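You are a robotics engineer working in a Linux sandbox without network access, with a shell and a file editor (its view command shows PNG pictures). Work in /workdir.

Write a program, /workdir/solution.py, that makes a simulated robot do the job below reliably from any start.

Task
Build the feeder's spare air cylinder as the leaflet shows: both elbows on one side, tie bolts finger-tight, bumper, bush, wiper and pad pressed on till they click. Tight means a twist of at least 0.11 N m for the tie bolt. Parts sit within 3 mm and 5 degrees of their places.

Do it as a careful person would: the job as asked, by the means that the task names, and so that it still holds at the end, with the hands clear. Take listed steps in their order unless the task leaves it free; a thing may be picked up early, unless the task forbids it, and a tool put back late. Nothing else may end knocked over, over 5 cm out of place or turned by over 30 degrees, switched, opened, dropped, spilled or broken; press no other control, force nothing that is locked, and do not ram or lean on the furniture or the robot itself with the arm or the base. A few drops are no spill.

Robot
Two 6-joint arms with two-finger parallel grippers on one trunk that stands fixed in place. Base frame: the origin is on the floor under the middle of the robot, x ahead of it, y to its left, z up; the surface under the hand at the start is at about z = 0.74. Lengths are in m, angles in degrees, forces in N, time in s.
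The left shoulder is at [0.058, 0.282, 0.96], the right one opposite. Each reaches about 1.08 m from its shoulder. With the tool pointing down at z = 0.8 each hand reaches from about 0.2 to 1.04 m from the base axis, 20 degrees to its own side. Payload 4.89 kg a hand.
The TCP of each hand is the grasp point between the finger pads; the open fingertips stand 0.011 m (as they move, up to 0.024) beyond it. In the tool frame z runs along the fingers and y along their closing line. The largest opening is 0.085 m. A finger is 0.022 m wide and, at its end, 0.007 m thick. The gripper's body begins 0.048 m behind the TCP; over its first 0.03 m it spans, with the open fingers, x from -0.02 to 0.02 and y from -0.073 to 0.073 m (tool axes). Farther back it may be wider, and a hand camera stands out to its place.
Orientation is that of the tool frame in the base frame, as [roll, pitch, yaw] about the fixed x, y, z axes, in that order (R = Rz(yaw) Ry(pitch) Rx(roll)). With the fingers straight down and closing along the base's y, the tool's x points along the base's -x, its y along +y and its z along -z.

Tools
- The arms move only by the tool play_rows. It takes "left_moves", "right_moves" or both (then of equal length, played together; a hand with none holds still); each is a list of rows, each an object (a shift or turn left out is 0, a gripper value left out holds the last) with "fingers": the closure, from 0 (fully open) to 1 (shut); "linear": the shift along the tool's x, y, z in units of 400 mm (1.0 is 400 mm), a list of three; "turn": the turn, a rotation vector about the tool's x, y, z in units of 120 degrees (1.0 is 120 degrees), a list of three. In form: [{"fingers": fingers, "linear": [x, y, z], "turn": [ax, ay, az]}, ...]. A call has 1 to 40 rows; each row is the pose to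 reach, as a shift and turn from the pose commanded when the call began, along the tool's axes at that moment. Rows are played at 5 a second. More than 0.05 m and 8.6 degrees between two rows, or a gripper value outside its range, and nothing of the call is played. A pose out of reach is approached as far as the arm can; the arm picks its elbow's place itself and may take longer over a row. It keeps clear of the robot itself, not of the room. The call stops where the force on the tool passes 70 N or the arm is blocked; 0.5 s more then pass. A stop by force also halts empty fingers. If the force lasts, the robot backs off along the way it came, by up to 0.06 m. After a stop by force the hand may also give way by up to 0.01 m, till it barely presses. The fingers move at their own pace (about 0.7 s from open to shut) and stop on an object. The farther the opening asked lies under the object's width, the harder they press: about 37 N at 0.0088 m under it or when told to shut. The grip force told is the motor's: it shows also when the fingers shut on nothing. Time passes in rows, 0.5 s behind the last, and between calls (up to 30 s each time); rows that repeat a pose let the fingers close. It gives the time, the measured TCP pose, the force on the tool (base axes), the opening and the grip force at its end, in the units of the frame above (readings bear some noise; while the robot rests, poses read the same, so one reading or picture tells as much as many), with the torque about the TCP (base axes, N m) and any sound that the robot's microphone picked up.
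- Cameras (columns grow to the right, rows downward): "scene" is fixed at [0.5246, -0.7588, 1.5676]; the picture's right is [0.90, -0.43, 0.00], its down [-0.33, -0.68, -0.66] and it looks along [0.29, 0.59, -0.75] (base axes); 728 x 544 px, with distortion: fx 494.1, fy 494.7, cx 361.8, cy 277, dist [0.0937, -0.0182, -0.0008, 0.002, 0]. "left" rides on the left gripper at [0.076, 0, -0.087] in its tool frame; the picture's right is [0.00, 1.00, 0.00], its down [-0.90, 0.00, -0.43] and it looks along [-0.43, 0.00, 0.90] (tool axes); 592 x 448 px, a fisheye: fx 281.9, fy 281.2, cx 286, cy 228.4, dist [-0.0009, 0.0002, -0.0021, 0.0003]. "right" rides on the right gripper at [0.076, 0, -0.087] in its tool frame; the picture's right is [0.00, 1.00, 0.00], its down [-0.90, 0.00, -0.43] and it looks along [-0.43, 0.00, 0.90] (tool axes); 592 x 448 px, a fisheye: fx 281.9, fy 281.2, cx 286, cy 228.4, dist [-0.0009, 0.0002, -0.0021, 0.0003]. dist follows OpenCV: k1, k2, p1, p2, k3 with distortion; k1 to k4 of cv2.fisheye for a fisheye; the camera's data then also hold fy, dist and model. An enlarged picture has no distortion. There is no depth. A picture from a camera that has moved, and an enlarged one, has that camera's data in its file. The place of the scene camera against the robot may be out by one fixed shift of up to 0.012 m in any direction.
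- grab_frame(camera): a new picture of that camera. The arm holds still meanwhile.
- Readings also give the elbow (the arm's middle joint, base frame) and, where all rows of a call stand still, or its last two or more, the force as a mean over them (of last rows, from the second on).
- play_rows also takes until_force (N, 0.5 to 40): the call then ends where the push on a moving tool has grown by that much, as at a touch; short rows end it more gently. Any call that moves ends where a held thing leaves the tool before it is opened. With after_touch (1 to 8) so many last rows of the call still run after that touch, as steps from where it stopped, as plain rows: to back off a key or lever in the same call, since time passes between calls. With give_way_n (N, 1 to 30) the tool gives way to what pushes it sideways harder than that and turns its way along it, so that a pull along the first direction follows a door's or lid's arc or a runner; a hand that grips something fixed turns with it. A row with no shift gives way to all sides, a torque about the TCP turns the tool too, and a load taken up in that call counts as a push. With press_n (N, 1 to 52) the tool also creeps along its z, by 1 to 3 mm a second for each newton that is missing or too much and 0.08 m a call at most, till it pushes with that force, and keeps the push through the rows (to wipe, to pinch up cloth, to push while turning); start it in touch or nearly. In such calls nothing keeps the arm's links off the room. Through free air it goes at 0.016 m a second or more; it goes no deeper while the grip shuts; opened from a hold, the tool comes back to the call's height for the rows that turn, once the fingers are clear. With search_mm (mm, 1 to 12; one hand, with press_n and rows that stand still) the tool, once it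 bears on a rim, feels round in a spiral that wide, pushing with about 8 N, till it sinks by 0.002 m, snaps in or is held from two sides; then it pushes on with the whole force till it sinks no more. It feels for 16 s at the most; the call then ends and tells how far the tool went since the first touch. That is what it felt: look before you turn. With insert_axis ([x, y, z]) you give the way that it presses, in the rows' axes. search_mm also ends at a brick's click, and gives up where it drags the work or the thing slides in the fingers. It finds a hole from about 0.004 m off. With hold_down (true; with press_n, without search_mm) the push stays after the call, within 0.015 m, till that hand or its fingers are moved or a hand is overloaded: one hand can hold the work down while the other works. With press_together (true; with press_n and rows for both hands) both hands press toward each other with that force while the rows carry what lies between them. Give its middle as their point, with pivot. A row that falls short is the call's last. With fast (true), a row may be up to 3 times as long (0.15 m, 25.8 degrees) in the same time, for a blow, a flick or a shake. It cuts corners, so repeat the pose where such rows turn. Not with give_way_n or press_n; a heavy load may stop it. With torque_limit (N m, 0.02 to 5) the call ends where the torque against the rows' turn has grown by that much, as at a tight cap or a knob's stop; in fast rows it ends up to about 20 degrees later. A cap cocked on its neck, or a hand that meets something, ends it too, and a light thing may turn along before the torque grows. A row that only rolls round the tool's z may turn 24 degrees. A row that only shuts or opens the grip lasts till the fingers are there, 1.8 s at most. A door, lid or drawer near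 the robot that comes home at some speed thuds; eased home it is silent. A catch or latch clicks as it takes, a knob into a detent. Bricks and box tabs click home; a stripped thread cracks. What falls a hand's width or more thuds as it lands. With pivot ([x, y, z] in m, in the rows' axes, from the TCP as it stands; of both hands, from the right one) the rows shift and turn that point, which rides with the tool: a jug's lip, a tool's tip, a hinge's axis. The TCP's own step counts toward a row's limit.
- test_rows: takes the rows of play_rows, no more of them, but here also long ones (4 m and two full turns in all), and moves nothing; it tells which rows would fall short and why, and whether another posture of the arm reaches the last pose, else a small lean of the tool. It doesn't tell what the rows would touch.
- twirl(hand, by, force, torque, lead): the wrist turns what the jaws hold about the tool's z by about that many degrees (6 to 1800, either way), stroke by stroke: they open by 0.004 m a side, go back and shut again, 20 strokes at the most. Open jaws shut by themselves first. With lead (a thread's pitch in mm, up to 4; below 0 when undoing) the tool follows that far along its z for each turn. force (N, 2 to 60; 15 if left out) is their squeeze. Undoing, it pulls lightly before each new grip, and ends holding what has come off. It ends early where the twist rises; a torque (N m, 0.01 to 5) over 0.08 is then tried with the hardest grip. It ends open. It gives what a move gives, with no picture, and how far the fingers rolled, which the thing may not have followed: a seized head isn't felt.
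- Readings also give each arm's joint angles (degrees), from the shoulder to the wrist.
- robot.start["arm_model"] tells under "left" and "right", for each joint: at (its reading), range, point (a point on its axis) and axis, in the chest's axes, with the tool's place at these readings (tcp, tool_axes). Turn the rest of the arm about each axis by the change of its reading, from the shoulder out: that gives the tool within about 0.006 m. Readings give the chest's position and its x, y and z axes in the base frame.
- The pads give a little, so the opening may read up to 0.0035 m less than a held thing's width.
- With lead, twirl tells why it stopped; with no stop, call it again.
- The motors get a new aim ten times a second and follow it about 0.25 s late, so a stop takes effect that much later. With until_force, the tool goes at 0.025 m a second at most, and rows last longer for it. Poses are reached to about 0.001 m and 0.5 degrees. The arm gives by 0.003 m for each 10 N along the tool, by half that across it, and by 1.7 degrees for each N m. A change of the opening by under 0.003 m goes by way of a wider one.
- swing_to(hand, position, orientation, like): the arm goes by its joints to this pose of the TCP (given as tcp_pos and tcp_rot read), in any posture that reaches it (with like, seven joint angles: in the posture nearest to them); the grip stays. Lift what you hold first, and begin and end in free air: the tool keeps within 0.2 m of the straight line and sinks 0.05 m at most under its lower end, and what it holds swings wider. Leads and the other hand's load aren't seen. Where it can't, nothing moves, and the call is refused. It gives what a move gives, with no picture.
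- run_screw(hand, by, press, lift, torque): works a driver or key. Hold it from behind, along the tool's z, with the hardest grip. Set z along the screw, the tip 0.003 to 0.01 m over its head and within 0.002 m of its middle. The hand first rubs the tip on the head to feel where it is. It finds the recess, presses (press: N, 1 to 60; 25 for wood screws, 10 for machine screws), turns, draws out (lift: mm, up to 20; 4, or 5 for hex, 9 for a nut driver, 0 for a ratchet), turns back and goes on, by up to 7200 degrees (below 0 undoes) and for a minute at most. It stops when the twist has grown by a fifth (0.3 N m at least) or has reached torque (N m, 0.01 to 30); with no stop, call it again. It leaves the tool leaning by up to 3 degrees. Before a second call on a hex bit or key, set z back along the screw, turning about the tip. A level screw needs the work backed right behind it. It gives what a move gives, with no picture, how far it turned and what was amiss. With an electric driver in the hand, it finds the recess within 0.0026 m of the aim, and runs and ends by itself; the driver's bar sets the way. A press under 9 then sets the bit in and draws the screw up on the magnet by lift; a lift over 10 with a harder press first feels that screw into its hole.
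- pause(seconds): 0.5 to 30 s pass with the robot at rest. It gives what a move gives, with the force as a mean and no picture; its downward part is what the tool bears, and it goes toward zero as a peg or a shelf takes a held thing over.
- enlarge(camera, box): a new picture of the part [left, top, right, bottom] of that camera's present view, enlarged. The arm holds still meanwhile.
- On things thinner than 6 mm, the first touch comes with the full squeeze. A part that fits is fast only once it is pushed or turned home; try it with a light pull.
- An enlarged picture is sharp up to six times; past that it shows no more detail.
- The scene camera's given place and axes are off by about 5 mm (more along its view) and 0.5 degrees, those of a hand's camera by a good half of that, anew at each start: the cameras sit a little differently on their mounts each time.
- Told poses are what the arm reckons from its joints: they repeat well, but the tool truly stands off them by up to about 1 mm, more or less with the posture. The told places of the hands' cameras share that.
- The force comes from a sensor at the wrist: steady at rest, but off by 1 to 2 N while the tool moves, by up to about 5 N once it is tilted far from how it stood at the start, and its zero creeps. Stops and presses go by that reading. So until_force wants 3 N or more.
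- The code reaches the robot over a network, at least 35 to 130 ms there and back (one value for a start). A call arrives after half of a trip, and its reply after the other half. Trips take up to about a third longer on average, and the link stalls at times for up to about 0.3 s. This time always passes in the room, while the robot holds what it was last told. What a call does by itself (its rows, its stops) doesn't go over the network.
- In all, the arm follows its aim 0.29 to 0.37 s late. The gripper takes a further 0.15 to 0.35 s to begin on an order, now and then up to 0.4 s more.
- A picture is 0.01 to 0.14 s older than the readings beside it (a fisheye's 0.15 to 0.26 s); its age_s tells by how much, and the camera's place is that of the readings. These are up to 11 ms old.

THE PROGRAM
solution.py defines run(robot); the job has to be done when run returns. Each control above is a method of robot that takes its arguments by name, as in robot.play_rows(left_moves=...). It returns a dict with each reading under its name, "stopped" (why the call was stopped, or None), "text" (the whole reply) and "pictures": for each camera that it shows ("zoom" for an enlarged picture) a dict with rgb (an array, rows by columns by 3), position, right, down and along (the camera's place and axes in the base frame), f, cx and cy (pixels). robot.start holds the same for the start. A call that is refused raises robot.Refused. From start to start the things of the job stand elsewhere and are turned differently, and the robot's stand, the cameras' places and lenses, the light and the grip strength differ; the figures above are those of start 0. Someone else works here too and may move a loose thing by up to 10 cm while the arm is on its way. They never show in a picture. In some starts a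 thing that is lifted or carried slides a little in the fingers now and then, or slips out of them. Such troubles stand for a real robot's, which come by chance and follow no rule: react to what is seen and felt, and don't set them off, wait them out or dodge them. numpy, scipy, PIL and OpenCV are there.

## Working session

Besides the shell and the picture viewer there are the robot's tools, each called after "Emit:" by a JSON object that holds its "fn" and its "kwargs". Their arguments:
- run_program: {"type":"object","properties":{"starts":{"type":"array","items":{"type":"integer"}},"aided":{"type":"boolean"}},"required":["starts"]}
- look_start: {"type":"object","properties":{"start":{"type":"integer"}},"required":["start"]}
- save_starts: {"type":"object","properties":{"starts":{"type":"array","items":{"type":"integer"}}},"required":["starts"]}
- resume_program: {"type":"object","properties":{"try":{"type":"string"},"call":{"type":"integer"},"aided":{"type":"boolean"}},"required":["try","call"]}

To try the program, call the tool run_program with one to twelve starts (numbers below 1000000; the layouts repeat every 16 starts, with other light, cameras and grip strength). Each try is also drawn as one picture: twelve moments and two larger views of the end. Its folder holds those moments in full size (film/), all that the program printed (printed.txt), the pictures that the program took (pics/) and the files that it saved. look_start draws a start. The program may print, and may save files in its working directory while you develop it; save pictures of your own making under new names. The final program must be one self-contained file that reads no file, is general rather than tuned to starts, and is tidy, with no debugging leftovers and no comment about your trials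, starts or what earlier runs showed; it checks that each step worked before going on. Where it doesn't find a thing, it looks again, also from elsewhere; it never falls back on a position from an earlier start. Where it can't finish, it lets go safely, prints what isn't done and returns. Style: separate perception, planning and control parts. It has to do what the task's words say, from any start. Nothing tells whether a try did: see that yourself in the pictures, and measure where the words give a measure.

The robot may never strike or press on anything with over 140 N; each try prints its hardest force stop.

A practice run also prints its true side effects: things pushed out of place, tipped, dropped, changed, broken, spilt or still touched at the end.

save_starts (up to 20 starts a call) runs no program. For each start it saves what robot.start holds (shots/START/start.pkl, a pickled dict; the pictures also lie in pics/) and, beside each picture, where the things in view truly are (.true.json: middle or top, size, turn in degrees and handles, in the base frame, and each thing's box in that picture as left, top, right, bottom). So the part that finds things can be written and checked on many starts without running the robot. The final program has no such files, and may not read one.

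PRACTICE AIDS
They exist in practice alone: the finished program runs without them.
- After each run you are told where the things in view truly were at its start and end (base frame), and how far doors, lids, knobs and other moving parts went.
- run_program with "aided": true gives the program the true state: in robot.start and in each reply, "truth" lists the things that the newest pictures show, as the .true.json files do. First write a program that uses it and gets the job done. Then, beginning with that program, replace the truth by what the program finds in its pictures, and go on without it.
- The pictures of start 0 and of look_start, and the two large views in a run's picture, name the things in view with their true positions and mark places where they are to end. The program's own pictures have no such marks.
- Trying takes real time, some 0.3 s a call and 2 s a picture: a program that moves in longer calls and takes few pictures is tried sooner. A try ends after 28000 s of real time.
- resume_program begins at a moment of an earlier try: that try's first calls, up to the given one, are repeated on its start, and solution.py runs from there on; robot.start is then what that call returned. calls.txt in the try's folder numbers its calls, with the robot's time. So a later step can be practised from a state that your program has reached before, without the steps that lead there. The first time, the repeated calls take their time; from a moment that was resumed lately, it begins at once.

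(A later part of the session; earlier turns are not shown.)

```bash
cd /workdir; cat dev/d2_eyes.py; cat dev/d_fit.py
```

```text
def leanings(frame, *angles):
    """The frame, then the same tipped all ways by each of the angles."""
    return [frame] + [frame.swung(frame.p, about_z(heading)[:, 0], angle)
                      for angle in angles for heading in range(0, 360, 90 if angle < 15 else 30)]


class Eyes:
    """Takes pictures with the hand cameras and measures things in them."""

    def __init__(self, robot, bench):
        self.robot, self.bench = robot, bench
        self.mounts = {hand: np.zeros(6) for hand in HANDS}
        self.teals = {hand: [] for hand in HANDS}

    def _view(self, arm, picture):
        frame = Frame(arm.tool.to_world(CAMERA_PLACE), told_frame(picture).R).nudged(self.mounts[arm.hand])
        view = View(picture, arm.hand, frame, (Gripper(arm.opening, 0.7 * MM), arm.tool))
        if view.model == "fisheye":
            self.teals[arm.hand].append(view.bench_colour(self.bench.height))
        view.balance(np.median(self.teals[arm.hand], axis=0))
        return view

    def wide(self, arm):
        arm.wait()
        return self._view(arm, self.robot.grab_frame(camera=arm.hand)["pictures"][arm.hand])

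    def close_up(self, arm, shape, frame, margin, heights=(-1, 1)):
        """An enlarged picture of the shape between two heights, with a margin round it."""
        arm.wait()
        look = unit(CAMERA_LOOK)
        mount = Frame(CAMERA_PLACE, np.array([[0, 1, 0], np.cross(look, [0, 1, 0]), look]).T)
        camera = Camera(self.robot.start["pictures"][arm.hand], arm.tool @ mount.nudged(self.mounts[arm.hand]))
        skin = shape.skin[(shape.skin[:, 2] >= heights[0]) & (shape.skin[:, 2] <= heights[1])]
        points = frame.to_world(skin[::3])[:, None] + margin * np.vstack([np.eye(3), -np.eye(3)])
        pixels = np.clip(camera.project(points.reshape(-1, 3)), 0, camera.size)
        half = np.clip(np.ptp(pixels, axis=0).max() / 2, camera.size[0] / 12, camera.size[1] / 2)
        middle = np.clip((pixels.min(0) + pixels.max(0)) / 2, half, camera.size - half)
        box = [int(round(edge)) for edge in np.r_[middle - half, middle + half]]
        return self._view(arm, self.robot.enlarge(camera=arm.hand, box=box)["pictures"]["zoom"])

    def calibrate(self, hand, views):
        """Finds how the camera sits on its mount, and the fixture, from views all round the fixture."""
        def fixture(values):
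            return self.bench.fixture.nudged(np.r_[values[:3], 0, 0, values[3]])

        def frames_of(values):
            return [view.frame @ view.frame.nudged(values[4:]).inverse() @ fixture(values) for view in views]

        spread = [0.01, 0.01, 0.0002, 0.03] + [0.003] * 3 + [0.003] * 3
        values, support = None, 0.0
        for reach in (0.016, 0.004, 0.001):
            values, support, _ = fit_edges(views, FIXTURE.shape, frames_of, spread, reach, self.bench.bodies(FIXTURE), values)
        self.mounts[hand] = self.mounts[hand] + values[4:]
        return Sighting(fixture(values), support)

    def missing(self, view):
        """The loose things in whose places on the map the view shows bare bench."""
        gone = []
        for thing in self.bench.loose():
            frame = self.bench.places[thing]
            if thing not in BOLTS and unit(view.frame.p - frame.p)[2] > 0.7 and frame.lean < 4:
                bare = view.colour_share(frame.to_world(thing.face.points()), "teal", self.bench.bodies(thing))
                if (bare or 0.0) > (0.2 if thing in RACKS else 0.65):
                    gone.append(thing)
        return gone

    def _doubted(self, view, part, sighting):
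        """The sighting, with no support left if the part's colour is not there, however lit."""
        points = sighting.frame.to_world(part.face.points())
        share = view.colour_share(points, part.face.colour, self.bench.bodies(part), (0.5, 0.5, 1 if part.face.colour == "black" else 6))
        return sighting if share is None or share > 0.1 else Sighting(sighting.frame, 0.0)

    def standing(self, arm, part):
        """Measures a part near where the map has it."""
        frame, others = self.bench.places[part], self.bench.bodies(part)
        view = self.close_up(arm, part.shape, frame, 0.012)
        if frame.lean > TOPPLED:
            return measure([view], part.shape, [frame], UPRIGHT if frame.lean > OVERTURNED else LYING, 0.008, others)
        foot = min(self.bench.height + np.array([0, part.foot, part.seat]) * MM, key=lambda z: abs(z - frame.p[2]))
        if abs(foot - frame.p[2]) > 3 * MM and frame.lean < 4 and not self.bench.threaded(part, frame):
            foot = frame.p[2]
        level = upright(np.r_[frame.to_world(part.face.height * MM * UP)[:2], foot], frame.heading)
        if part in BOLTS:
            best = measure([view], part.shape, [frame, level], LEANING, 0.008, others)
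        else:
            best = measure([view], part.shape, [level], UPRIGHT, 0.01, others)
        if best.support < 0.7 or frame.lean > 4 or abs(foot - frame.p[2]) > 3 * MM:
            best = best.unless_beaten(measure([view], part.shape, leanings(frame, 8, 22), ANYHOW, 0.008, others))
        return self._doubted(view, part, best)

    def around(self, arm, part, spot):
        """An enlarged picture that shows the part, however it lies, if it is near the spot."""
        ball = block_shape(*[2 * part.shape.bulk / MM] * 3)
        return self.close_up(arm, ball, upright(spot - part.shape.bulk * UP), 0.012 + 0.3 * part.shape.height)

    def in_hand(self, arm):
        """Measures the held part, which may have slid or swung in the fingers; gives the view of its foot too."""
        part, held, tool = arm.part, arm.held, arm.tool
        grip = part.grip * MM + arm.grasp.offset[2]
        ends = [(grip - 0.01, grip + 0.03), (0, 0.026)] if part.slender else [(-1, 1)]
        views = [self.close_up(arm, part.shape, held, 0.012, heights) for heights in ends]
        pivot, step = held.to_world(grip * UP), min(6.0, np.degrees(0.004 / max(grip, MM)))
        slides = np.arange(0, min(part.shape.height - grip + 0.002, 0.025), 0.006)
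        slips = sorted(((slide, k) for slide in slides for k in range(-6, 7)), key=lambda slip: slip[0] / 0.006 + abs(slip[1]))
        guesses = [held.swung(pivot, tool.R[:, 1], k * step).shifted(-slide * UP) for slide, k in slips]
        best = measure(views, part.shape, guesses, GRIPPED, 0.004, self.bench.bodies())
        sight, rise = best.frame.p - views[0].frame.p, best.frame.p[2] - held.p[2]
        if abs(rise / unit(sight)[2]) < 1.5 * MM:
            best.frame = best.frame.shifted(-sight * rise / sight[2])
        return best, views[-1]

    def bolt_hole(self, arm, view):
        """How far the cap's hole for the held bolt lies beside the bolt's seat."""
        cap, seat = self.bench.seat(CAP), self.bench.seat(arm.part)
        others = self.bench.bodies(CAP) + [(BOLT_SHAPE, arm.held)]
        sighting = measure([view], CAP.shape, [cap], UPRIGHT, 0.003, others)
        return (sighting.frame.to_world(cap.to_local(seat.p)) - seat.p) * [1, 1, 0] * (sighting.support > 0.6)

    def at_seat(self, arm, part):
        """Measures a part that has been let go on the assembly."""
        seat, others = self.bench.seat(part), self.bench.bodies(part)
        view = self.close_up(arm, part.shape, seat, 0.015)
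        best = measure([view], part.shape, [seat], SEATED, 0.002, others)
        if best.support < 0.75 or not self.bench.seated(part, best.frame):
            angle = min(10.0, np.degrees(0.005 / part.shape.height))
            best = best.unless_beaten(measure([view], part.shape, leanings(seat.shifted(0.005 * UP), angle), ANYHOW, 0.008, others))
        return self._doubted(view, part, best)


# ======================================================================================
# Perception
# ======================================================================================

class Camera:
    """The lens of a picture, put at a frame whose axes are right, down and along."""

    def __init__(self, picture, frame):
        self.frame = frame
        self.focal = np.array([picture["f"], picture.get("fy", picture["f"])], float)
        self.centre = np.array([picture["cx"], picture["cy"]], float)
        self.model, self.dist = picture.get("model"), picture.get("dist")
        self.size = np.array(np.shape(picture["rgb"])[1::-1])

    def project(self, points):
        local = self.frame.to_local(points)
        if self.model == "fisheye":
            r = np.linalg.norm(local[..., :2], axis=-1, keepdims=True) + 1e-12
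            t = np.arctan2(r, local[..., 2:])
            flat = local[..., :2] / r * t * np.polyval(np.r_[self.dist[::-1], 1], t * t)
        else:
            flat = local[..., :2] / np.maximum(local[..., 2:], 1e-4)
            if self.dist is not None:
                k1, k2, p1, p2, k3 = self.dist
                r2 = np.minimum((flat ** 2).sum(-1, keepdims=True), 2.0)
                skew = np.array([p2, p1])
                flat = flat * (1 + r2 * (k1 + r2 * (k2 + r2 * k3)) + 2 * (flat @ skew)[..., None]) + r2 * skew
        return self.centre + self.focal * flat

    def within(self, pixels, border=4):
        inside = ((pixels > border) & (pixels < self.size - 1 - border)).all(-1)
        if self.model == "fisheye":
            inside &= np.linalg.norm(pixels - self.centre, axis=-1) < 0.98 * self.focal[0]
        return inside


def told_frame(picture):
    axes = np.array([picture["right"], picture["down"], picture["along"]], float).T
    return Frame(np.array(picture["position"], float), Rotation.from_matrix(axes).as_matrix())


# Ranges of redness, blueness and lightness: logarithms, taken against the teal of the bench.
COLOURS = {
    "teal": ((-0.14, 0.14), (-0.08, 0.1), (-0.75, 0.7)),
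    "slate": ((0.09, 0.4), (-0.1, 0.1), (-1.5, 0.1)),
    "grey": ((0.15, 0.43), (-0.04, 0.12), (-0.4, 1.5)),
    "black": ((0.13, 0.43), (-0.08, 0.12), (-3.0, -0.3)),
    "green": ((-0.4, 0.26), (-0.6, -0.14), (-1.0, 0.5)),
    "brown": ((0.45, 0.74), (-0.27, -0.02), (-1.3, -0.05)),
    "orange": ((0.3, 0.95), (-1.6, -0.33), (-0.5, 1.0)),
    "blue": ((-0.6, 0.32), (0.15, 1.0), (-1.0, 0.5)),
    "red": ((0.62, 1.8), (-0.12, 0.14), (-1.2, 0.3)),
    "brass": ((0.0, 0.48), (-0.45, -0.04), (-0.6, 1.5)),
    "wood": ((0.3, 0.62), (-0.45, -0.09), (-0.5, 0.8)),
}


def likeness(hues, colour, slack=0.0):
    """How well hues match a colour, from 0 to 1; slack widens its ranges."""
    low, high = np.array(COLOURS[colour], np.float32).T
    margins = np.minimum(hues - low, high - hues) / np.array([0.06, 0.05, 0.15], np.float32) + np.float32(slack)
    return np.clip(0.5 + np.minimum(np.minimum(margins[..., 0], margins[..., 1]), margins[..., 2]), 0, 1)


def edge_field(tones, floor):
    """The direction of edges as a doubled angle (cosine, sine), fading out where they are faint."""
    gx, gy = (cv2.Sobel(tones, cv2.CV_32F, *order, scale=1 / 8) for order in ((1, 0), (0, 1)))
    xx, yy, xy = ((a * b) @ np.ones(3, np.float32) for a, b in ((gx, gx), (gy, gy), (gx, gy)))
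    return np.dstack([xx - yy, 2 * xy]) / (np.sqrt(xx + yy) + np.float32(floor))[..., None] ** 2


class View(Camera):
    """A picture from a hand, with its camera and the gripper (shape, frame) that hides some of it."""

    def __init__(self, picture, hand, frame, gripper):
        super().__init__(picture, frame)
        self.hand = hand
        self.rgb = np.asarray(picture["rgb"], np.float32)
        self.tones = cv2.GaussianBlur(np.sqrt(self.rgb + 12) * 22, (0, 0), 0.9)
        self.gripper = gripper
        self.hues = None

    def bench_colour(self, height):
        x, y = np.mgrid[0.45:1.0:0.02, -0.55:0.55:0.02]
        points = np.dstack([x, y, 0 * x + height]).reshape(-1, 3)
        points = points[unit(self.frame.p - points)[:, 2] > 0.65]
        return np.median(self.sample(self.rgb, self.project(points[self.sees(points)])), axis=0)

    def balance(self, teal):
        red, green, blue = cv2.split(np.log((cv2.GaussianBlur(self.rgb, (0, 0), 0.5) + 10) / (teal + 10)))
        self.hues = np.dstack([red - green, blue - green, green])

    def colour_share(self, points, colour, others=(), slack=0.0):
        """The share of the points that show that colour; None if most of them are out of sight."""
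        seen = self.sees(points, others)
        if seen.mean() < 0.3:
            return None
        return float(likeness(self.sample(self.hues, self.project(points[seen])), colour, slack).mean())

    def elbow_contrast(self, thing, frame):
        """How much the bright stem of the thing's elbow stands out where that frame puts it."""
        (tip, _), _, heights = thing.shape.boxes[-2]
        y, x = np.mgrid[-0.01:0.01:21j, tip:tip + 0.011:6j]
        points = frame.to_world(np.dstack([x, y, 0 * x + heights.mean()]))
        if not self.sees(points[10]).all():
            return 0.0
        paleness = self.sample(self.hues, self.project(points)).mean(1) @ [2, 0, 1]
        return float((paleness[6:15] - np.maximum(paleness[:9], paleness[12:])).max())

    def sample(self, image, pixels):
        flat = np.clip(pixels, -10, 5000).reshape(len(pixels), -1, 2).astype(np.float32)
        values = cv2.remap(image, flat, None, cv2.INTER_LINEAR, borderMode=cv2.BORDER_REPLICATE)
        return values.reshape(pixels.shape[:-1] + image.shape[2:])

    def pixels_per_metre(self, point):
        return self.focal[0] / np.linalg.norm(point - self.frame.p)

    def sees(self, points, bodies=()):
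        """Which points lie in the picture with neither the gripper nor the bodies (shape, frame) in front."""
        seen = self.within(self.project(points))
        towards = self.frame.p - points[seen]
        far = np.linalg.norm(towards, axis=1, keepdims=True)
        steps = np.r_[np.arange(0.5, 4, 0.7), np.arange(4, 30, 1.5), np.arange(30, 300, 3.0)] * MM
        near_points, near_camera = (points[seen, None] + unit(towards)[:, None] * along[..., None] for along in (
            np.minimum(steps, far - 0.02), np.maximum(far - np.arange(0.04, 0.16, 0.0015), 0.0005)))
        clear = np.ones(len(far), bool)
        for rays, (shape, frame) in [(near_camera, self.gripper)] + [(near_points, body) for body in bodies]:
            clear[clear] = ~shape.contains(frame.to_local(rays[clear])).any(1)
        seen[seen] = clear
        return seen


class Outline:
    """The edges of one thing that one view should show."""

    def __init__(self, view, shape, frame, others=()):
        self.view = view
        points, tangents, contour = shape.outline(frame.to_local(view.frame.p))
        seen = view.sees(frame.to_world(points), [(shape, frame)] + list(others))
        self.points, self.tangents, self.contour = points[seen], tangents[seen], contour[seen]
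        self.scale = view.pixels_per_metre(frame.to_world((self.points if seen.any() else points).mean(0)))

    def __len__(self):
        return len(self.points)

    def pixels(self, frame):
        return self.view.project(frame.to_world(self.points))

    def drawn(self, frame):
        pixels = self.pixels(frame)
        along = unit(self.view.project(frame.to_world(self.points + 1e-4 * self.tangents)) - pixels)
        return pixels, along[:, ::-1] * [1, -1]

    def doubled(self, normals):
        """The normals as doubled angles, with more weight on the contours."""
        x, y = normals.T
        return np.c_[x * x - y * y, 2 * x * y] * np.where(self.contour, 1.0, 0.4)[:, None]

    def crossings(self, pixels, normals, reach):
        """Edges of the picture across each point: offsets along the normal and strengths, 0 to 1."""
        steps = np.arange(-np.ceil(reach) - 2, np.ceil(reach) + 2.1, 0.5)
        across = pixels[:, None] + normals[:, None] * steps[None, :, None]
        along = (normals[:, ::-1] * [-1, 1])[:, None]
        lanes = [self.view.sample(self.view.tones, across + k * along) for k in (-2.5, -1, 1, 2.5)]
        tones = np.mean(lanes, axis=0)
        slope = np.linalg.norm(tones[:, 2:] - tones[:, :-2], axis=-1)
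        askew = np.linalg.norm(lanes[2] - lanes[1], axis=-1)[:, 2:-2] / 2
        before, here, after = slope[:, :-2], slope[:, 1:-1], slope[:, 2:]
        peak = (here >= before) & (here > after) & (here > 1.6 * askew)
        offsets = steps[2:-2] + 0.25 * (after - before) / np.maximum(2 * here - before - after, 1e-6) * peak
        contrast = np.maximum(here - 1.5, 0)
        return offsets, peak * contrast / (contrast + 3.0)

    def best_shift(self, frame, reach):
        """The shift in the picture, of reach metres at most, that lays the outline on edges."""
        pixels, normals = self.drawn(frame)
        reach = reach * self.scale
        cell = max(1.0, reach / 40, 0.25 * MM * self.scale)
        field = edge_field(cv2.GaussianBlur(self.view.tones, (0, 0), 0.6 * cell), 3 / np.sqrt(cell))
        grid = np.arange(-np.ceil(reach / cell), np.ceil(reach / cell) + 1) * cell
        shifts = np.stack(np.meshgrid(grid, grid), -1).reshape(-1, 2)
        shifts = shifts[np.linalg.norm(shifts, axis=1) <= reach + cell]
        score = (self.view.sample(field, shifts[:, None] + pixels) * self.doubled(normals)).sum((1, 2))
        return shifts[np.argmax(score)]

    def matches(self, frame, reach, shift=0.0):
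        """For each point: the nearest clear edge within about reach pixels, its normal and strength."""
        pixels, normals = self.drawn(frame)
        offsets, strength = self.crossings(pixels + shift, normals, reach)
        best = np.argmax(strength * np.exp(-(offsets / reach) ** 2 * 2), axis=1)
        rows = np.arange(len(best))
        return pixels + shift + normals * offsets[rows, best, None], normals, strength[rows, best]


def fit_edges(views, shape, frames_of, spread, reach, others=(), start=None):
    """Finds the values for which frames_of(values), one frame a view, lays the shape on the edges.

    spread tells how far from 0 each value may lie, and reach how far to search in the pictures.
    Gives the values, then the shares of the contours and of the level rims that end on an edge.
    """
    spread = np.array(spread, float)
    values = np.zeros(len(spread)) if start is None else np.array(start, float)
    outlines = []
    for turn, window in enumerate(np.array([1.0, 1.0, 0.8, 0.6, 0.5, 0.4, 0.3, 0.3, 0.25]) * MM):
        frames = frames_of(values)
        if turn in (0, 1, 4):
            outlines = [Outline(view, shape, frame, others) for view, frame in zip(views, frames)]
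        used = [k for k, outline in enumerate(outlines) if outline.contour.sum() >= 12]
        if not used:
            return values, 0.0, 0.0
        found, widths = [], []
        for k in used:
            width = max(2.0, window * outlines[k].scale)
            shift = outlines[k].best_shift(frames[k], reach) if turn == 0 and reach else 0.0
            found.append(outlines[k].matches(frames[k], 1.5 * width, shift))
            widths.append(np.full(len(outlines[k]), width))
        targets, normals, strength = (np.concatenate(part) for part in zip(*found))
        widths = np.concatenate(widths)
        contour = np.concatenate([outlines[k].contour for k in used])
        trust = strength * np.where(contour, 1.0, 0.25)

        def misfit(trial):
            placed = frames_of(trial)
            return ((np.vstack([outlines[k].pixels(placed[k]) for k in used]) - targets) * normals).sum(1) / widths

        error = misfit(values)
        slopes = np.array([(misfit(values + 0.01 * step) - error) / 0.01 for step in np.diag(spread)]).T
        change = np.zeros(len(spread))
        for round_ in range(5):
            left = error + slopes @ change
            weight = trust / (1 + (left / 0.4) ** 2) if round_ or turn else trust
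            change = np.linalg.solve(slopes.T @ (slopes * weight[:, None]) + np.eye(len(spread)),
                                     -slopes.T @ (weight * error) - values / spread)
        values = values + change * spread
    hits = (np.abs(error + slopes @ change) < 0.8) & (strength > 0.2)
    rim = np.concatenate([outlines[k].tangents[:, 2] == 0 for k in used])
    return values, float(hits[contour].mean()), float(hits[rim].sum() / max(rim.sum(), 1))


# How far a thing may be from a guess: mm along its own axes, then degrees about them.
STANDING, LEANING, ANYHOW = (4, 4, 0.01, 0.01, 0.01, 4), (4, 4, 0.01, 3, 3, 0.01), (4, 4, 4, 6, 6, 4)
UPRIGHT, GRIPPED, SEATED = (4, 4, 0.7, 0.01, 0.01, 4), (2, 2, 1, 3, 3, 0.01), (0.5, 0.5, 3, 1, 1, 1)
FALLEN, LYING = (20, 20, 4, 10, 10, 4), (0.7, 4, 4, 3, 0.01, 0.01)
SURE = 0.68      # more support than the edges of other things give by chance


@dataclass
class Sighting:
    """Where a thing was seen, with the shares of its contours (support) and rims (detail) that were found."""
    frame: Frame
    support: float
    detail: float = 0.0

    @property
    def score(self):
        return (self.support + self.detail) / 2

    def unless_beaten(self, other):
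        return other if other.score > self.score + 0.06 else self


def measure(views, shape, guesses, spread, reach, others=()):
    """The frame near one of the guesses, likeliest first, that fits the views best.

    A last value lets the thing look a little nearer or farther than it is.
    """
    spread = np.r_[np.array(spread[:3]) * MM, np.radians(spread[3:]), 1.3 * MM]
    sightings = []
    for guess in guesses:
        sights = [unit(view.frame.p - guess.to_world(0.8 * shape.height * UP)) for view in views]

        def frames_of(values):
            return [guess.nudged(values[:6]).shifted(values[6] * sight) for sight in sights]

        step, *shares = fit_edges(views, shape, frames_of, spread, reach, others)
        sightings.append(Sighting(guess.nudged(step[:6]), *(shares if abs(step[6]) < 8 * MM else [0.0])))
        sightings[-1].depth = step[6] #DEV
        if sightings[-1].score > 0.8:
            break
    return sightings[0].unless_beaten(max(sightings, key=lambda sighting: sighting.score))


def attitudes(part):
    """Turns that cover all the ways in which a fallen part may lie."""
    if part is CAP:
        angles = [(heading, lean, spin) for heading in range(0, 360, 15) for lean in (0, 90, 180)
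                  for spin in range(0, 360 if lean == 90 else 1, 90)]
    else:
        angles = [(heading, lean, 0) for lean in range(0, 91 if part.shape.reversible else 181, 15)
                  for heading in np.linspace(0, 360, int(24 * np.sin(np.radians(lean))) + 1, endpoint=False)]
    return Rotation.from_euler("ZYZ", angles, degrees=True).as_matrix()


def rough_fits(views, part, spot, others):
    """Frames near the spot at which the stout portion of the part matches the views, best first."""
    shape, turns = part.shape.portion(0.015), attitudes(part)
    cell, reach = shape.bulk / 14, 0.012 + 0.4 * shape.bulk
    hearts = spot + np.moveaxis(np.mgrid[-reach:reach:cell, -reach:reach:cell, -shape.radius:0.025:cell], 0, -1)
    scores = np.zeros((len(turns), *hearts.shape[:3]), np.float32)
    for view in views:
        shrink = 1 / (cell * view.pixels_per_metre(spot))
        tones = cv2.resize(view.tones, None, fx=2 * shrink, fy=2 * shrink, interpolation=cv2.INTER_AREA)
        field = cv2.split(cv2.pyrDown(edge_field(tones, 3)))
        places = view.project(hearts) * shrink
        weight = view.sees(hearts[::5, ::5, ::5].reshape(-1, 3), others).mean()
        for turn, score in zip(turns, scores):
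            frame = Frame(spot - turn @ shape.heart, turn)
            outline = Outline(view, shape, frame)
            pixels, normals = outline.drawn(frame)
            offsets = np.round((pixels - view.project(spot)) * shrink).astype(int)
            half = np.abs(offsets).max(initial=1)
            stencil = np.zeros((2 * half + 1, 2 * half + 1, 2), np.float32)
            np.add.at(stencil, tuple(offsets.T[::-1] + half), outline.doubled(normals) / (len(outline) + 30))
            score += weight * view.sample(sum(map(cv2.filter2D, field, (-1, -1), cv2.split(stencil))), places)
    scores = scores.reshape(len(turns), -1)
    return [Frame(hearts.reshape(-1, 3)[scores[k].argmax()] - turns[k] @ shape.heart, turns[k])
            for k in np.argsort(-scores.max(1))[:6]]


def agreement(views, shape, frame, others):
    """How well the edges in the views run along the outline of the shape at that frame; about 0 by chance."""
    total, weight = 0.0, 100.0
    for outline in filter(len, (Outline(view, shape, frame, others) for view in views)):
        pixels, normals = outline.drawn(frame)
        total += (outline.view.sample(edge_field(outline.view.tones, 3), pixels) * outline.doubled(normals)).sum()
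        weight += np.linalg.norm(outline.doubled(normals), axis=1).sum()
    return total / weight


def settled(part, frame, floor):
    """Frames in which the part lies on the bench, at and just beside the place where that frame has it."""
    lying = min((resting(part, floor * UP, frame.pointing, lean) for lean in np.arange(80, 100, 0.25)),
                key=lambda lying: lying.to_world(part.shape.height / 2 * UP)[2])
    lying = lying.shifted((frame.to_world(part.shape.heart) - lying.to_world(part.shape.heart)) * [1, 1, 0])
    return [lying.shifted(beside * MM * lying.R[:, 1]) for beside in range(-6, 7, 2)]


def measure_fallen(views, part, spot, bench, topward):
    """The frame at which the part lies near the spot, whichever way up; None if it is not there.

    Of two ends that look alike, the one that lies topward counts as the top.
    """
    def rated(frame):
        return agreement(views, part.shape, frame, others), frame

    def best_of(fits):
        return max(fits, key=lambda fit: fit[0])[1]

    others, fits = bench.bodies(part), []
    for frame in rough_fits(views, part, spot, others):
        for beyond in (0.015, 0.02, 0.06, 1.0):
            frame = measure(views, part.shape.portion(beyond), [frame], FALLEN, 0.002, others).frame
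        fits.append(rated(frame))
    for frame in settled(part, best_of(fits), bench.height) if part.slender else ():
        fits.append(rated(measure(views, part.shape, [frame], LYING, 0, others).frame))
    frame = best_of([(0.3, None)] + [fit for fit in fits if part.shape.levels(fit[1])[0] > bench.height - 3 * MM])
    if frame and part.shape.reversible and frame.axis @ topward < 0:
        frame = reversed_ends(part, frame)
    if frame and frame.lean < 3:
        return upright(frame.p, frame.heading)
    return frame if part is CAP else frame and downhill(frame)
```

```bash
cd /workdir; cat dev/d1_top.py; grep -n "elbow\|CAP" dev/b_shape.py; cat dev/show.py; grep -n "enlarge" runs/052_start131/trace.txt | awk '{print $1}' | sed -n 25,60p | tr '\n' ' '
```

```text
class TopView:
    """Wide pictures laid over one another on level planes; columns run along x and rows along y."""

    CELL = 2 * MM
    CORNER = np.array([0.27, -0.76])
    SIZE = (496, 784)

    def __init__(self, views, height):
        self.views, self.height = views, height
        self.masks = [self._open_part(view) for view in views]
        self.bare = np.max([likeness(self._lay(view.hues, pixels), "teal") * (weight > 0.1)
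                            for view, pixels, weight in self._planes(0.0)], axis=0) > 0.5

    @staticmethod
    def _open_part(view):
        mask = view.within(np.dstack(np.meshgrid(*map(np.arange, view.size)))).astype(np.uint8)
        gripper, tool = view.gripper
        for box in gripper.boxes:
            corners = view.project(tool.to_world(box_surface(box, 0.01)))
            cv2.fillConvexPoly(mask, cv2.convexHull(corners.astype(np.int32)), 0)
        return cv2.erode(mask, np.ones((7, 7), np.uint8)).astype(np.float32)

    @staticmethod
    def _lay(image, pixels):
        return cv2.remap(image, pixels, None, cv2.INTER_LINEAR)

    def place(self, column, row, rise=0.0):
        x, y = self.CORNER[0] + self.CELL * column, self.CORNER[1] + self.CELL * row
        return np.stack([x, y, 0 * x + self.height + rise], -1)

    def _planes(self, rise):
        """For each view: where the cells of a plane lie in it, and how well it sees them."""
        coarse = self.place(*np.meshgrid(*(np.arange(3.5, size, 8) for size in self.SIZE)), rise)
        for view, mask in zip(self.views, self.masks):
            pixels = cv2.resize(view.project(coarse).astype(np.float32), self.SIZE)
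            steepness = cv2.resize(unit(view.frame.p - coarse)[..., 2].astype(np.float32) ** 5, self.SIZE)
            yield view, pixels, self._lay(mask, pixels) * steepness

    def layers(self, rise, colour):
        """The colour's likeness and the edge field on a plane, as means over the views."""
        total, weights = 0, 0.02
        for view, pixels, weight in self._planes(rise):
            layers = [self._lay(likeness(view.hues, colour), pixels), edge_field(self._lay(view.tones, pixels), 3)]
            total, weights = total + np.dstack(layers) * weight[..., None], weights + weight
        return cv2.split(total / weights[..., None])

    def _stencils(self, face, heading):
        half = int(face.size * MM / self.CELL) + 6
        fine = np.arange(-3 * half - 1, 3 * half + 2) * self.CELL / MM / 3
        x, y = np.einsum("ji,jkl->ikl", about_z(heading)[:2, :2], np.meshgrid(fine, fine))
        cover = cv2.resize(face.covers(x, y).astype(np.float32), (2 * half + 1,) * 2, interpolation=cv2.INTER_AREA)
        beside = cv2.dilate(cover, np.ones((9, 9))) - cv2.dilate(cover, np.ones((3, 3)))
        gy, gx = np.gradient(cv2.GaussianBlur(cover, (0, 0), 0.6))
        slope = np.hypot(gx, gy) + 1e-6
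        return (cover / cover.sum() - 0.5 * beside / beside.sum(),
                (gx * gx - gy * gy) / slope / slope.sum(), 2 * gx * gy / slope / slope.sum())

    def candidates(self, face, foot, area):
        """The likeliest frames, with their scores, of a thing with that face whose foot is that high."""
        layers = self.layers(foot + face.height * MM, face.colour)
        best, headings = np.zeros_like(layers[0]), np.zeros_like(layers[0])
        for heading in face.headings:
            colour, cosine, sine = (cv2.filter2D(layer, -1, stencil)
                                    for layer, stencil in zip(layers, self._stencils(face, heading)))
            score = np.maximum(colour, 0) * (cosine + sine) * area
            headings[score > best] = heading
            best = np.maximum(best, score)
        return [(score, upright(self.place(column, row, foot), headings[row, column]))
                for score, row, column in peaks(best, 0.4 * best.max())[:4]]


def peaks(scores, least=0.0):
    """The peaks of a picture of scores as (score, row, column), highest first."""
    rows, columns = np.nonzero((scores == cv2.dilate(scores, np.ones((21, 21)))) & (scores > max(least, 0.08)))
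    return sorted(zip(scores[rows, columns], rows, columns), reverse=True)


def disc(diameter):
    cells = int(diameter / TopView.CELL) | 1
    return cv2.getStructuringElement(cv2.MORPH_ELLIPSE, (cells, cells))


class Survey:
    """Finds the things on the bench in a set of wide pictures, and enters them in its map."""

    def __init__(self, views, bench):
        self.views, self.bench = views, bench
        self.top = TopView(views, bench.height)
        self.cells = self.top.place(*np.meshgrid(*map(np.arange, TopView.SIZE)))

    def _views_of(self, frame):
        steepest = sorted(self.views, key=lambda view: -unit(view.frame.p - frame.p)[2])
        return steepest[:2] + [view for view in steepest[2:] if unit(view.frame.p - frame.p)[2] > 0.7]

    def _under(self, thing, frame, margin):
        cover = np.zeros(self.cells.shape[:2], np.uint8)
        skin = (frame.to_world(thing.shape.skin)[:, :2] - TopView.CORNER) / TopView.CELL
        cv2.fillConvexPoly(cover, cv2.convexHull(skin.round().astype(np.int32)), 1)
        return cv2.dilate(cover, disc(2 * margin)) > 0

    def _turned_to_elbow(self, thing, frame):
        views, turns = self._views_of(frame), (0, 180) if thing is FIXTURE else (0, 90, 180, 270)
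        return max((frame @ upright([0, 0, 0], turn) for turn in turns),
                   key=lambda turned: sum(view.elbow_contrast(thing, turned) for view in views))

    def _options(self, thing, foot, area):
        """Where the thing may stand, as (quality, thing, frame)."""
        for score, frame in self.top.candidates(thing.face, foot * MM, area):
            if thing in (FIXTURE, CAP):
                frame = self._turned_to_elbow(thing, frame)
            sighting = measure(self._views_of(frame), thing.shape, [frame], STANDING, 0)
            if sighting.support > 0.33 and score * sighting.support > 0.075:
                yield score * sighting.support, thing, sighting.frame

    def _taken(self, thing, frame):
        """Whether something else is known to stand there."""
        for other, place in self.bench.places.items():
            if abs(place.p[2] - frame.p[2]) < 4 * MM:
                for face, offset in ((other.face, place.to_local(frame.p)), (thing.face, frame.to_local(place.p))):
                    if replace(face, inner=0).covers(*offset[:2] / MM):
                        return True
        return False

    def _enter(self, options):
        for _, thing, frame in sorted(options, key=lambda option: -option[0]):
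            if thing not in self.bench.places and not self._taken(thing, frame):
                self.bench.places[thing] = frame

    def _enter_bolts(self):
        wanted = [bolt for bolt in BOLTS if bolt not in self.bench.places]
        holder, sightings = self.bench.places[HOLDER], []
        for along in HOLDER_HOLES:
            hole = upright(holder.to_world(np.array([along, 0, BOLTS[0].foot]) * MM))
            sighting = measure(self._views_of(hole), BOLT_SHAPE, [hole], LEANING, 0.006, [(HOLDER.shape, holder)])
            head = sighting.frame.to_world(BOLTS[0].face.points())
            shares = [share for share in (view.colour_share(head, "teal") for view in self._views_of(hole)) if share is not None]
            if sighting.support > 0.4 and shares and np.mean(shares) < 0.5 and sighting.frame.lean < 6:
                sightings.append(sighting)
        sightings = sorted(sightings, key=lambda sighting: -sighting.support)[:len(wanted)]
        for bolt, sighting in zip(wanted, sorted(sightings, key=lambda sighting: -sighting.frame.p[1])):
            self.bench.places[bolt] = sighting.frame

    def _blocked(self):
        """The cells that are not bare bench, and those of them that belong to something bulky."""
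        blocked = cv2.morphologyEx((~self.top.bare).astype(np.uint8), cv2.MORPH_OPEN, disc(0.008))
        blocked = cv2.morphologyEx(blocked, cv2.MORPH_CLOSE, disc(0.02))
        blocked[self._under(FIXTURE, self.bench.fixture, 0.01)] = 0
        return blocked, cv2.morphologyEx(blocked, cv2.MORPH_OPEN, disc(0.125))

    def enter_surroundings(self):
        """The bench's edges, and points on the bulky things: the leaflet slopes back, the rest is upright."""
        blocked, bulky = self._blocked()
        columns, rows = (np.nonzero(self.top.bare.sum(axis) > 100)[0][[0, -1]] for axis in (0, 1))
        self.bench.edges = self.top.place(columns, rows)[:, :2].T
        clutter = cv2.dilate(bulky, disc(0.06)) & blocked
        for thing, frame in self.bench.places.items():
            clutter[self._under(thing, frame, 0.012) & (bulky == 0)] = 0
        clutter = cv2.dilate(cv2.morphologyEx(clutter, cv2.MORPH_OPEN, disc(0.02)), disc(0.012))
        depth = cv2.distanceTransform(clutter, cv2.DIST_L2, 3) * TopView.CELL
        white = cv2.blur((self.top.layers(0.0, "grey")[0] - 0.4) * clutter, (45, 45)) > 0
        heights = np.where(white, np.minimum(0.008 + 2 * TopView.CELL * np.cumsum(clutter, axis=1), 0.275), 0.15)
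        chosen = np.zeros_like(white)
        chosen[rows[0] + 12:rows[1] - 12:5, columns[0]:columns[1] - 12:5] = True
        chosen &= (clutter > 0) & (depth < 0.16) & (self.cells[..., 0] > self.bench.fixture.p[0])
        rim = chosen & (depth < 0.013)
        self.bench.clutter = np.vstack([self.cells[chosen] + heights[chosen, None] * UP] + [
            self.cells[rim & (heights > rise)] + rise * UP for rise in np.arange(0.005, 0.275, 0.015)])

    def enter_all(self):
        """Looks for every thing that has no place in the map yet."""
        if FIXTURE not in self.bench.places:
            self._enter(self._options(FIXTURE, 0, 1))
            if FIXTURE not in self.bench.places:
                return
        _, bulky = self._blocked()
        for things in (RACKS, LEAFLET_ORDER):
            wanted = [thing for thing in things if thing not in self.bench.places and thing not in BOLTS]
            self._enter(option for thing in wanted for foot in {thing.foot, 0}
                        for option in self._options(thing, foot, 1 - bulky))
        if HOLDER in self.bench.places:
            self._enter_bolts()
        self.enter_surroundings()

    def hints(self, earlier, part):
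        """Where the part may lie, likeliest first: at patches of its colour that an earlier survey did not show."""
        rise, blur = part.shape.radius, 0.4 * part.shape.bulk / TopView.CELL
        area = in_boxes(self.cells[..., :2], [self.bench.edges + [0.015, -0.015]]) * (1.0 - earlier._blocked()[1])
        for thing, frame in self.bench.places.items():
            if isinstance(thing, Part) and thing is not part:
                area[self._under(thing, frame, 0.012 if thing in self.bench.fitted else 0.002)] = 0
        now, then = (cv2.GaussianBlur(survey.top.layers(rise, part.face.colour)[0], (0, 0), blur) for survey in (self, earlier))
        gain, was_bare = now - cv2.dilate(then, disc(0.01)), cv2.blur(earlier.top.bare * 1.0, (9, 9))
        scores = (gain - cv2.GaussianBlur(np.maximum(gain, 0), (0, 0), 3 * blur)) * (0.6 + 0.4 * was_bare) * area
        spots = [self.top.place(column, row, rise) for _, row, column in peaks(scores)[:8]]
        if part in BOLTS:
            shanks = self.top.candidates(LYING_SHANK, 0, area * was_bare)[:2]
            spots[2:2] = [shank.to_world(np.array([end, 0, rise])) for _, shank in shanks for end in (-0.085, 0.085)]
        return spots

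    def refine(self):
        """Measures the loose things again, as after the cameras have been calibrated."""
        for thing in self.bench.loose():
            frame = self.bench.places[thing]
            spread = LEANING if thing in BOLTS else STANDING
            sighting = measure(self._views_of(frame), thing.shape, [frame], spread, 0.008, self.bench.bodies(thing))
            if sighting.support > 0.45:
                self.bench.places[thing] = sighting.frame
200:CAP = Part("front cap", Shape(
219:LEAFLET_ORDER = [SEAL, CUSHION, ROD, RING, BUMPER, TUBE, BARREL, CAP, *BOLTS, BUSH, WIPER, PAD]
import sys,pickle,cv2,numpy as np
run=sys.argv[1]; w=int(sys.argv[2]); ns=[int(a) for a in sys.argv[3:]]
L=pickle.load(open(f'/workdir/runs/{run}/log.pkl','rb'))
ims=[]
for l in L:
    if l['n'] in ns or (len(ns)==2 and ns[1]<0 and ns[0]<=l['n']<=-ns[1]):
        i=cv2.imdecode(l['jpg'],1)[...,::-1]; i=(255*(i/255.)**0.8).astype(np.uint8)
        if l['cam']!='scene': i=i[::-1,::-1]
        i=cv2.resize(i,(w,w),interpolation=cv2.INTER_AREA); cv2.putText(i,str(l['n']),(3,16),0,0.55,(0,255,255),1); ims.append(i)
cols=min(len(ims),max(1,1800//w))
while len(ims)%cols: ims.append(ims[0]*0)
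cv2.imwrite('/workdir/pics/m.png',np.vstack([np.hstack(ims[i:i+cols]) for i in range(0,len(ims),cols)]))
189:170 197:176 205:183 213:190 228:203 236:210 246:218 254:225 262:232 271:239 280:247 314:278 317:281 320:284 323:287 326:290 329:293 334:297 362:322 365:325 368:328 371:331 374:334 377:337 382:341 390:348 400:356 408:363 441:393 449:400 451:402 463:410 471:417 479:424 481:426 493:434 
```

```bash
cd /workdir; rm -f pics/m.png; python3 dev/show.py 052_start131 350 247 278 281 284 287 290 293 297 322 325 328 331 334 337 341 348 356; sed -n 1,305p dev/b_shape.py
```

```text
def in_boxes(points, boxes):
    inside = np.zeros(points.shape[:-1], bool)
    for box in boxes:
        inside |= ((points > box[:, 0]) & (points < box[:, 1])).all(-1)
    return inside


def box_surface(box, spacing):
    ticks = [np.linspace(low, high, int((high - low) / spacing) + 2) for low, high in box]
    grid = np.stack(np.meshgrid(*ticks), -1).reshape(-1, 3)
    return grid[~in_boxes(grid, [box + np.array([1e-6, -1e-6])])]


class Shape:
    """A thing as a turned profile (r, z; anticlockwise) and boxes, given in mm.

    Its origin is the middle of its foot. The first box is its main block, holes (x, y, z, r) are
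    circles on faces that look up, and marks (r, z) are lines round its wall. Its stout portion lies
    within bulk of the point heart.
    """

    def __init__(self, profile, boxes=(), holes=(), marks=()):
        self.profile = np.array(profile, float) * MM
        self.boxes = np.array(boxes, float).reshape(-1, 3, 2) * MM
        self.radius, self.height = self.profile.max(0)
        widest = self.profile[self.profile[:, 0] > 0.6 * self.radius, 1]
        self.heart = (widest.min() + widest.max()) / 2 * UP
        self.bulk, self.extent = np.hypot(self.radius, np.ptp(widest) / 2), np.inf
        self.reversible = sorted(profile) == sorted((r, round(self.height / MM - z, 3)) for r, z in profile)
        self.section = np.zeros((int(self.height / 1e-4) + 3, int(self.radius / 1e-4) + 3), np.uint8)
        cv2.fillPoly(self.section, [np.round(self.profile / 1e-4).astype(np.int32)], 1)
        self.section = cv2.erode(self.section, np.ones((3, 3), np.uint8))
        sides = list(zip(self.profile, np.roll(self.profile, -1, axis=0)))
        self.walls = [(a[0], a[1], b[1]) for a, b in sides if a[0] == b[0] and b[1] - a[1] > 2 * MM]
        edges = list(self._rims()) + list(self._box_edges()) + list(self._holes(holes)) + list(self._marks(marks))
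        self.edges = [np.vstack(column) for column in zip(*edges)]
        skin = [self._circle(r, z, int(r / (0.6 * MM)) + 1)[0] for a, b in sides
                for r, z in np.linspace(a, b, int(np.linalg.norm(b - a) / (5 * MM)) + 1, endpoint=False)
                if np.linalg.norm(b - a) > 1.5 * MM]
        self.skin = np.vstack(skin + [box_surface(box, 6 * MM) for box in self.boxes])
        self.span = np.hypot(self.skin[:, 0], self.skin[:, 1]).max()

    @staticmethod
    def _circle(r, z, count):
        a = np.linspace(0, 2 * np.pi, count, endpoint=False)
        outward = np.c_[np.cos(a), np.sin(a), 0 * a]
        return r * outward + z * UP, outward

    def _rims(self):
        """Edges as (points, tangents, normals of the face on one side, normals of the other)."""
        normals = unit(np.roll(self.profile, -1, axis=0) - self.profile)[:, ::-1] * [1, -1]
        for (r, z), before, after in zip(self.profile, np.roll(normals, 1, axis=0), normals):
            if r > 0:
                points, out = self._circle(r, z, int(14 + 2 * r / MM))
                yield points, np.cross(UP, out), before[0] * out + before[1] * UP, after[0] * out + after[1] * UP

    def _holes(self, holes):
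        for x, y, z, r in np.array(holes, float).reshape(-1, 4) * MM:
            points, out = self._circle(r, z, 24)
            yield points + [x, y, 0], np.cross(UP, out), 0 * out + UP, 0 * out - UP

    def _marks(self, marks):
        for r, z in np.array(marks, float).reshape(-1, 2) * MM:
            points, out = self._circle(r, z, 60)
            yield points, np.cross(UP, out), out, 0 * out

    def _box_edges(self):
        for (_, half_x), (_, half_y), (low, high) in self.boxes[:1]:
            half = np.array([half_x, half_y, 0])
            for side in range(4):
                out, along, _ = about_z(90 * side).T
                run = np.linspace(-0.94, 0.94, 24)[:, None] * half * along
                rise = np.linspace(low + 2 * MM, high - 2 * MM, 8)[:, None] * UP
                for points, *directions in ((half * out + run + high * UP, along, out, UP),
                                            (half * out + run + low * UP, along, out, -UP),
                                            (half * (out + along) + rise, UP, out, along)):
                    yield (points, *(0 * points + d for d in directions))

    def levels(self, frame):
        """The heights of its lowest and highest points at that frame."""
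        heights = frame.to_world(self.skin)[:, 2]
        return heights.min(), heights.max()

    def contains(self, points):
        r = np.round(np.hypot(points[..., 0], points[..., 1]) / 1e-4).astype(int)
        z = np.round(points[..., 2] / 1e-4).astype(int)
        rows, columns = self.section.shape
        inside = (z >= 0) & (self.section[np.clip(z, 0, rows - 1), np.minimum(r, columns - 1)] > 0)
        return inside | in_boxes(points, self.boxes)

    def outline(self, eye):
        """Points and tangents of the edges that face eye, and which of them are contours."""
        points, tangents, first, second = self.edges
        facing = [((eye - points) * normals).sum(1) > 0 for normals in (first, second)]
        shown = facing[0] | facing[1]
        found = [(points[shown], tangents[shown], (facing[0] ^ facing[1])[shown])]
        away, bearing = np.hypot(eye[0], eye[1]), np.arctan2(eye[1], eye[0])
        for r, low, high in self.walls:
            if away > 1.5 * r:
                z = np.linspace(low + 0.5 * MM, high - 0.5 * MM, int(np.clip((high - low) / MM, 4, 70)))
                for a in (bearing - np.arccos(r / away), bearing + np.arccos(r / away)):
                    line = np.c_[r * np.cos(a) + 0 * z, r * np.sin(a) + 0 * z, z]
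                    found.append((line, 0 * line + UP, np.ones(len(z), bool)))
        columns = [np.concatenate(column) for column in zip(*found)]
        return [column[np.linalg.norm(columns[0] - self.heart, axis=1) < self.extent] for column in columns]

    def portion(self, beyond):
        """The same shape with no edges but those of its stout portion and that far beyond it."""
        portion = copy(self)
        portion.extent = self.bulk + beyond
        return portion


def ring_shape(inner, outer, height, lead=1.0, edge=0.4):
    return Shape([(inner + lead, 0), (outer - edge, 0), (outer, edge), (outer, height - edge),
                  (outer - edge, height), (inner + lead, height), (inner, height - lead), (inner, lead)])


def block_shape(length, width, height):
    return Shape([(0, 0), (2, 0), (2, 2), (0, 2)], [(-length / 2, length / 2, -width / 2, width / 2, 0, height)])


@dataclass(frozen=True)
class Face:
    """The level face by which a thing is known from above: a ring, or a rectangle; in mm."""
    colour: str
    height: float
    inner: float = 0
    outer: float = np.inf
    sides: tuple = (np.inf, np.inf)

    @property
    def size(self):
        return min(self.outer, np.hypot(*self.sides) / 2)

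    @property
    def headings(self):
        if np.isfinite(self.outer):
            return [0.0]
        return np.arange(0, 90 if self.sides[0] == self.sides[1] else 180, np.degrees(6 / self.size))

    def covers(self, x, y):
        r = np.hypot(x, y)
        return (r >= self.inner) & (r <= self.outer) & (abs(x) <= self.sides[0] / 2) & (abs(y) <= self.sides[1] / 2)

    def points(self):
        x, y = np.mgrid[-self.size:self.size:25j, -self.size:self.size:25j]
        return np.dstack([x, y, 0 * x + self.height])[self.covers(x, y)] * MM


@dataclass(frozen=True, eq=False)
class Thing:
    name: str
    shape: Shape
    face: Face
    foot: float        # height of its foot over the bench where it is laid out; all heights in mm


@dataclass(frozen=True, eq=False)
class Part(Thing):
    width: float       # across the place where it is gripped
    grip: float        # height of the fingers' lowest point over its foot
    tilts: tuple       # tilts of the hand that keep it clear of the rod, best first
    seat: float        # height of its foot over the bench when fitted
    entry: float       # height over the seat at which it first meets the assembly
    clicks: bool = False

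    @property
    def slender(self):
        return self.shape.height > 5 * self.shape.radius


BOLT_PLACES = [(24, 24), (-24, -24), (24, -24), (-24, 24)]

FIXTURE = Thing("fixture", Shape(
    [(0, 40), (24.6, 40), (24.6, 49), (23.6, 50), (17.5, 50), (16.5, 49), (16.5, 47), (0, 47)],
    boxes=[(-33, 33, -33, 33, 12, 40), (-55, 55, -76, 76, 0, 12), (-18, 18, -49, 49, 12, 26),
           (-62, -33, -6, 6, 21, 33), (-47, -37, -26, 0, 22, 32)],
    holes=[(x, y, 40, 4.0) for x, y in BOLT_PLACES]), Face("slate", 12, 52, sides=(110, 152)), 0)
PEG_BOARD = Thing("peg board", block_shape(280, 72, 12), Face("wood", 12, sides=(280, 72)), 0)
HOLDER = Thing("bolt holder", block_shape(180, 56, 50), Face("wood", 50, sides=(180, 56)), 0)
STAND = Thing("piston stand", block_shape(72, 72, 16), Face("wood", 16, 7, sides=(72, 72)), 0)
RACKS = (PEG_BOARD, HOLDER, STAND)
HOLDER_HOLES = (-67.5, -22.5, 22.5, 67.5)

ANY_TILT, SLANTED = (0, 15, 25, 35, 5, -3, -8), (45, 41, 49)

SEAL = Part("green seal", ring_shape(25.1, 29.5, 5, 0.8), Face("green", 5, 25.1, 29.5), 18, 6.8, 0, (7, -7), 40, 12)
CUSHION = Part("black cushion", ring_shape(6, 16, 12), Face("black", 12, 0, 16), 0, 32, 4, ANY_TILT, 47, 3)
ROD = Part("piston rod", Shape(
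    [(0, 0), (4.6, 0), (5.6, 1), (5.6, 9), (23.5, 9), (24.5, 10), (24.5, 13.8), (24.5, 20.4), (24.5, 24), (23.5, 25),
     (12, 25), (12, 32), (11, 33), (8, 33), (8, 185), (6, 187), (0, 187)]),
    Face("grey", 25, 12, 24.5), 0, 16, 158, (25, 15, 35, 0, 45), 50, 9)
RING = Part("brown sensing ring", ring_shape(12.5, 22, 8), Face("brown", 8, 13, 22), 18, 44, 1, SLANTED, 75, 162)
BUMPER = Part("orange bumper", ring_shape(8.4, 20, 8), Face("orange", 8, 9, 20), 18, 40, 1, SLANTED, 83, 154, True)
TUBE = Part("white stop tube", ring_shape(8.5, 13.5, 22), Face("grey", 22, 9, 13.5), 0, 27, 3, SLANTED, 91, 146)
BARREL = Part("barrel", ring_shape(25, 28.5, 110, 1.2), Face("grey", 110, 25, 28.5), 0, 57, 76, SLANTED, 45, 192)
CAP = Part("front cap", Shape(
    [(12.4, 0), (23.6, 0), (24.6, 1), (24.6, 6), (16, 7), (16, 30), (16, 41.6), (15.6, 42), (12.4, 42), (11.4, 41),
     (11.4, 1)],
    boxes=[(-33, 33, -33, 33, 6, 30), (-62, -33, -6, 6, 12, 24), (-47, -37, -26, 0, 13, 23)],
    holes=[(x, y, 30, 3.8) for x, y in BOLT_PLACES]),
    Face("grey", 30, 12, sides=(66, 66)), 0, 66, 9, (45, 41, 49, 37), 149, 88)
BOLT_SHAPE = Shape([(0, 0), (2.95, 0), (2.95, 144), (7.5, 144), (7.5, 170), (2.7, 170), (2.7, 166), (0, 166)],
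                   marks=[(2.95, 0), (2.95, 15.5)])
BOLTS = [Part(f"tie bolt {k + 1}", BOLT_SHAPE, Face("black", 170, 0, 7.5), 6, 15, 153, (0, 15, 25, 35, 45), 39, 140)
         for k in range(4)]
LYING_SHANK = Face("grey", 5, sides=(144, 6))
BUSH = Part("flanged bush", Shape(
    [(9.3, 0), (10.4, 0), (11, 0.6), (11, 20), (14.9, 20), (14.9, 28.4), (14.4, 29), (9.3, 29), (8.4, 28), (8.4, 1)]),
    Face("brass", 29, 9, 14.7), 0, 30, 22, ANY_TILT, 171, 66, True)
WIPER = Part("blue wiper", ring_shape(8.3, 14.5, 8), Face("blue", 8, 9, 14.5), 18, 29, 2.2, ANY_TILT, 200, 37, True)
PAD = Part("red pusher pad", Shape(
    [(9.4, 0), (13, 0), (13, 10.5), (20, 10.5), (20, 20), (18, 22), (0, 22), (0, 10), (8.4, 10), (8.4, 1)]),
    Face("red", 22, 0, 19), 0, 40, 9, ANY_TILT, 227, 10, True)

LEAFLET_ORDER = [SEAL, CUSHION, ROD, RING, BUMPER, TUBE, BARREL, CAP, *BOLTS, BUSH, WIPER, PAD]
CLICKED_BENEATH = {TUBE: [BUMPER], WIPER: [BUSH], PAD: [BUSH, WIPER]}


def reversed_ends(part, frame):
    """The frame of a part in the same place, but with its top where its foot was."""
    return frame.nudged([0, 0, part.shape.height, np.pi, 0, 0])


def resting(part, spot, heading, lean):
    """The frame of a part that lies on the spot, leaning towards the heading."""
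    turn = Rotation.from_euler("ZY", [heading, lean], degrees=True).as_matrix()
    frame = Frame(spot - turn[:, 2] * part.shape.height / 2, turn)
    return frame.shifted((spot[2] - part.shape.levels(frame)[0]) * UP)


def fingertip(opening):
    """How far the fingertips stand beyond the TCP."""
    return np.sqrt(0.0572 ** 2 - (opening / 2 - 0.0055) ** 2) - 0.0329


class Gripper:
    """The fingers and their links at one opening, as boxes in the tool frame."""

    def __init__(self, opening, margin=0.0):
        w, tip = opening / 2, fingertip(opening)
        finger = np.array([[(-0.011, 0.011), (w, w + 0.0075), (tip - 0.038, tip)],
                           [(-0.011, 0.011), (w + 0.007, w + 0.014), (tip - 0.042, tip - 0.006)],
                           [(-0.0195, 0.0195), (w, w + 0.032), (tip - 0.058, tip - 0.039)],
                           [(-0.0195, 0.0195), (0.5 * w + 0.005, 0.061 + 0.3 * w), (-0.055, tip - 0.058)],
                           [(-0.0195, 0.0195), (-0.001, 0.065 + 0.2 * w), (-0.1, -0.048)]])
        other = finger.copy()
        other[:, 1] = -finger[:, 1, ::-1]
        self.boxes = np.vstack([finger, other]) + np.array([-margin, margin])

    def contains(self, points):
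        return in_boxes(points, self.boxes)


class Bench:
    """The map: what is known of the bench and of the things on it."""

    WALL_GAP = 0.018

    def __init__(self, height):
        self.height = height
        self.edges = np.array([(0.3, 1.2), (-0.6, 0.6)])
        self.clutter = np.zeros((0, 3))
        self.places = {}
        self.fitted = set()

    @property
    def fixture(self):
        return self.places[FIXTURE]

    @property
    def wall(self):
        return self.edges[1, 1] + self.WALL_GAP

    def loose(self):
        return [thing for thing in self.places if thing is not FIXTURE and thing not in self.fitted]

    def bodies(self, *without):
        return [(thing.shape, frame) for thing, frame in self.places.items() if thing not in without]

    def points(self, *without):
        return np.vstack([self.clutter] + [frame.to_world(shape.skin) for shape, frame in self.bodies(*without)])

    def seat(self, part):
        x, y = BOLT_PLACES[BOLTS.index(part)] if part in BOLTS else (0, 0)
        return self.fixture @ upright(np.array([x, y, part.seat]) * MM)

    def enter_fitted(self, part):
        self.places[part] = self.seat(part)
        self.fitted.add(part)

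    def threaded(self, part, frame):
        """Whether the part, at that frame, is on the assembly."""
        x, y, z = self.seat(part).to_local(frame.p) / MM
        return np.hypot(x, y) < 8 and -5 < z < part.entry + 2 and frame.lean < 20

    def seated(self, part, frame):
        x, y, z = self.seat(part).to_local(frame.p)
        return np.linalg.norm([x, y, max(z, 0.0)]) < 3 * MM and frame.lean < 4.5

    def on_peg(self, frame):
        return frame.lean < 4 and abs(frame.p[2] - self.height - SEAL.foot * MM) < 3 * MM
```

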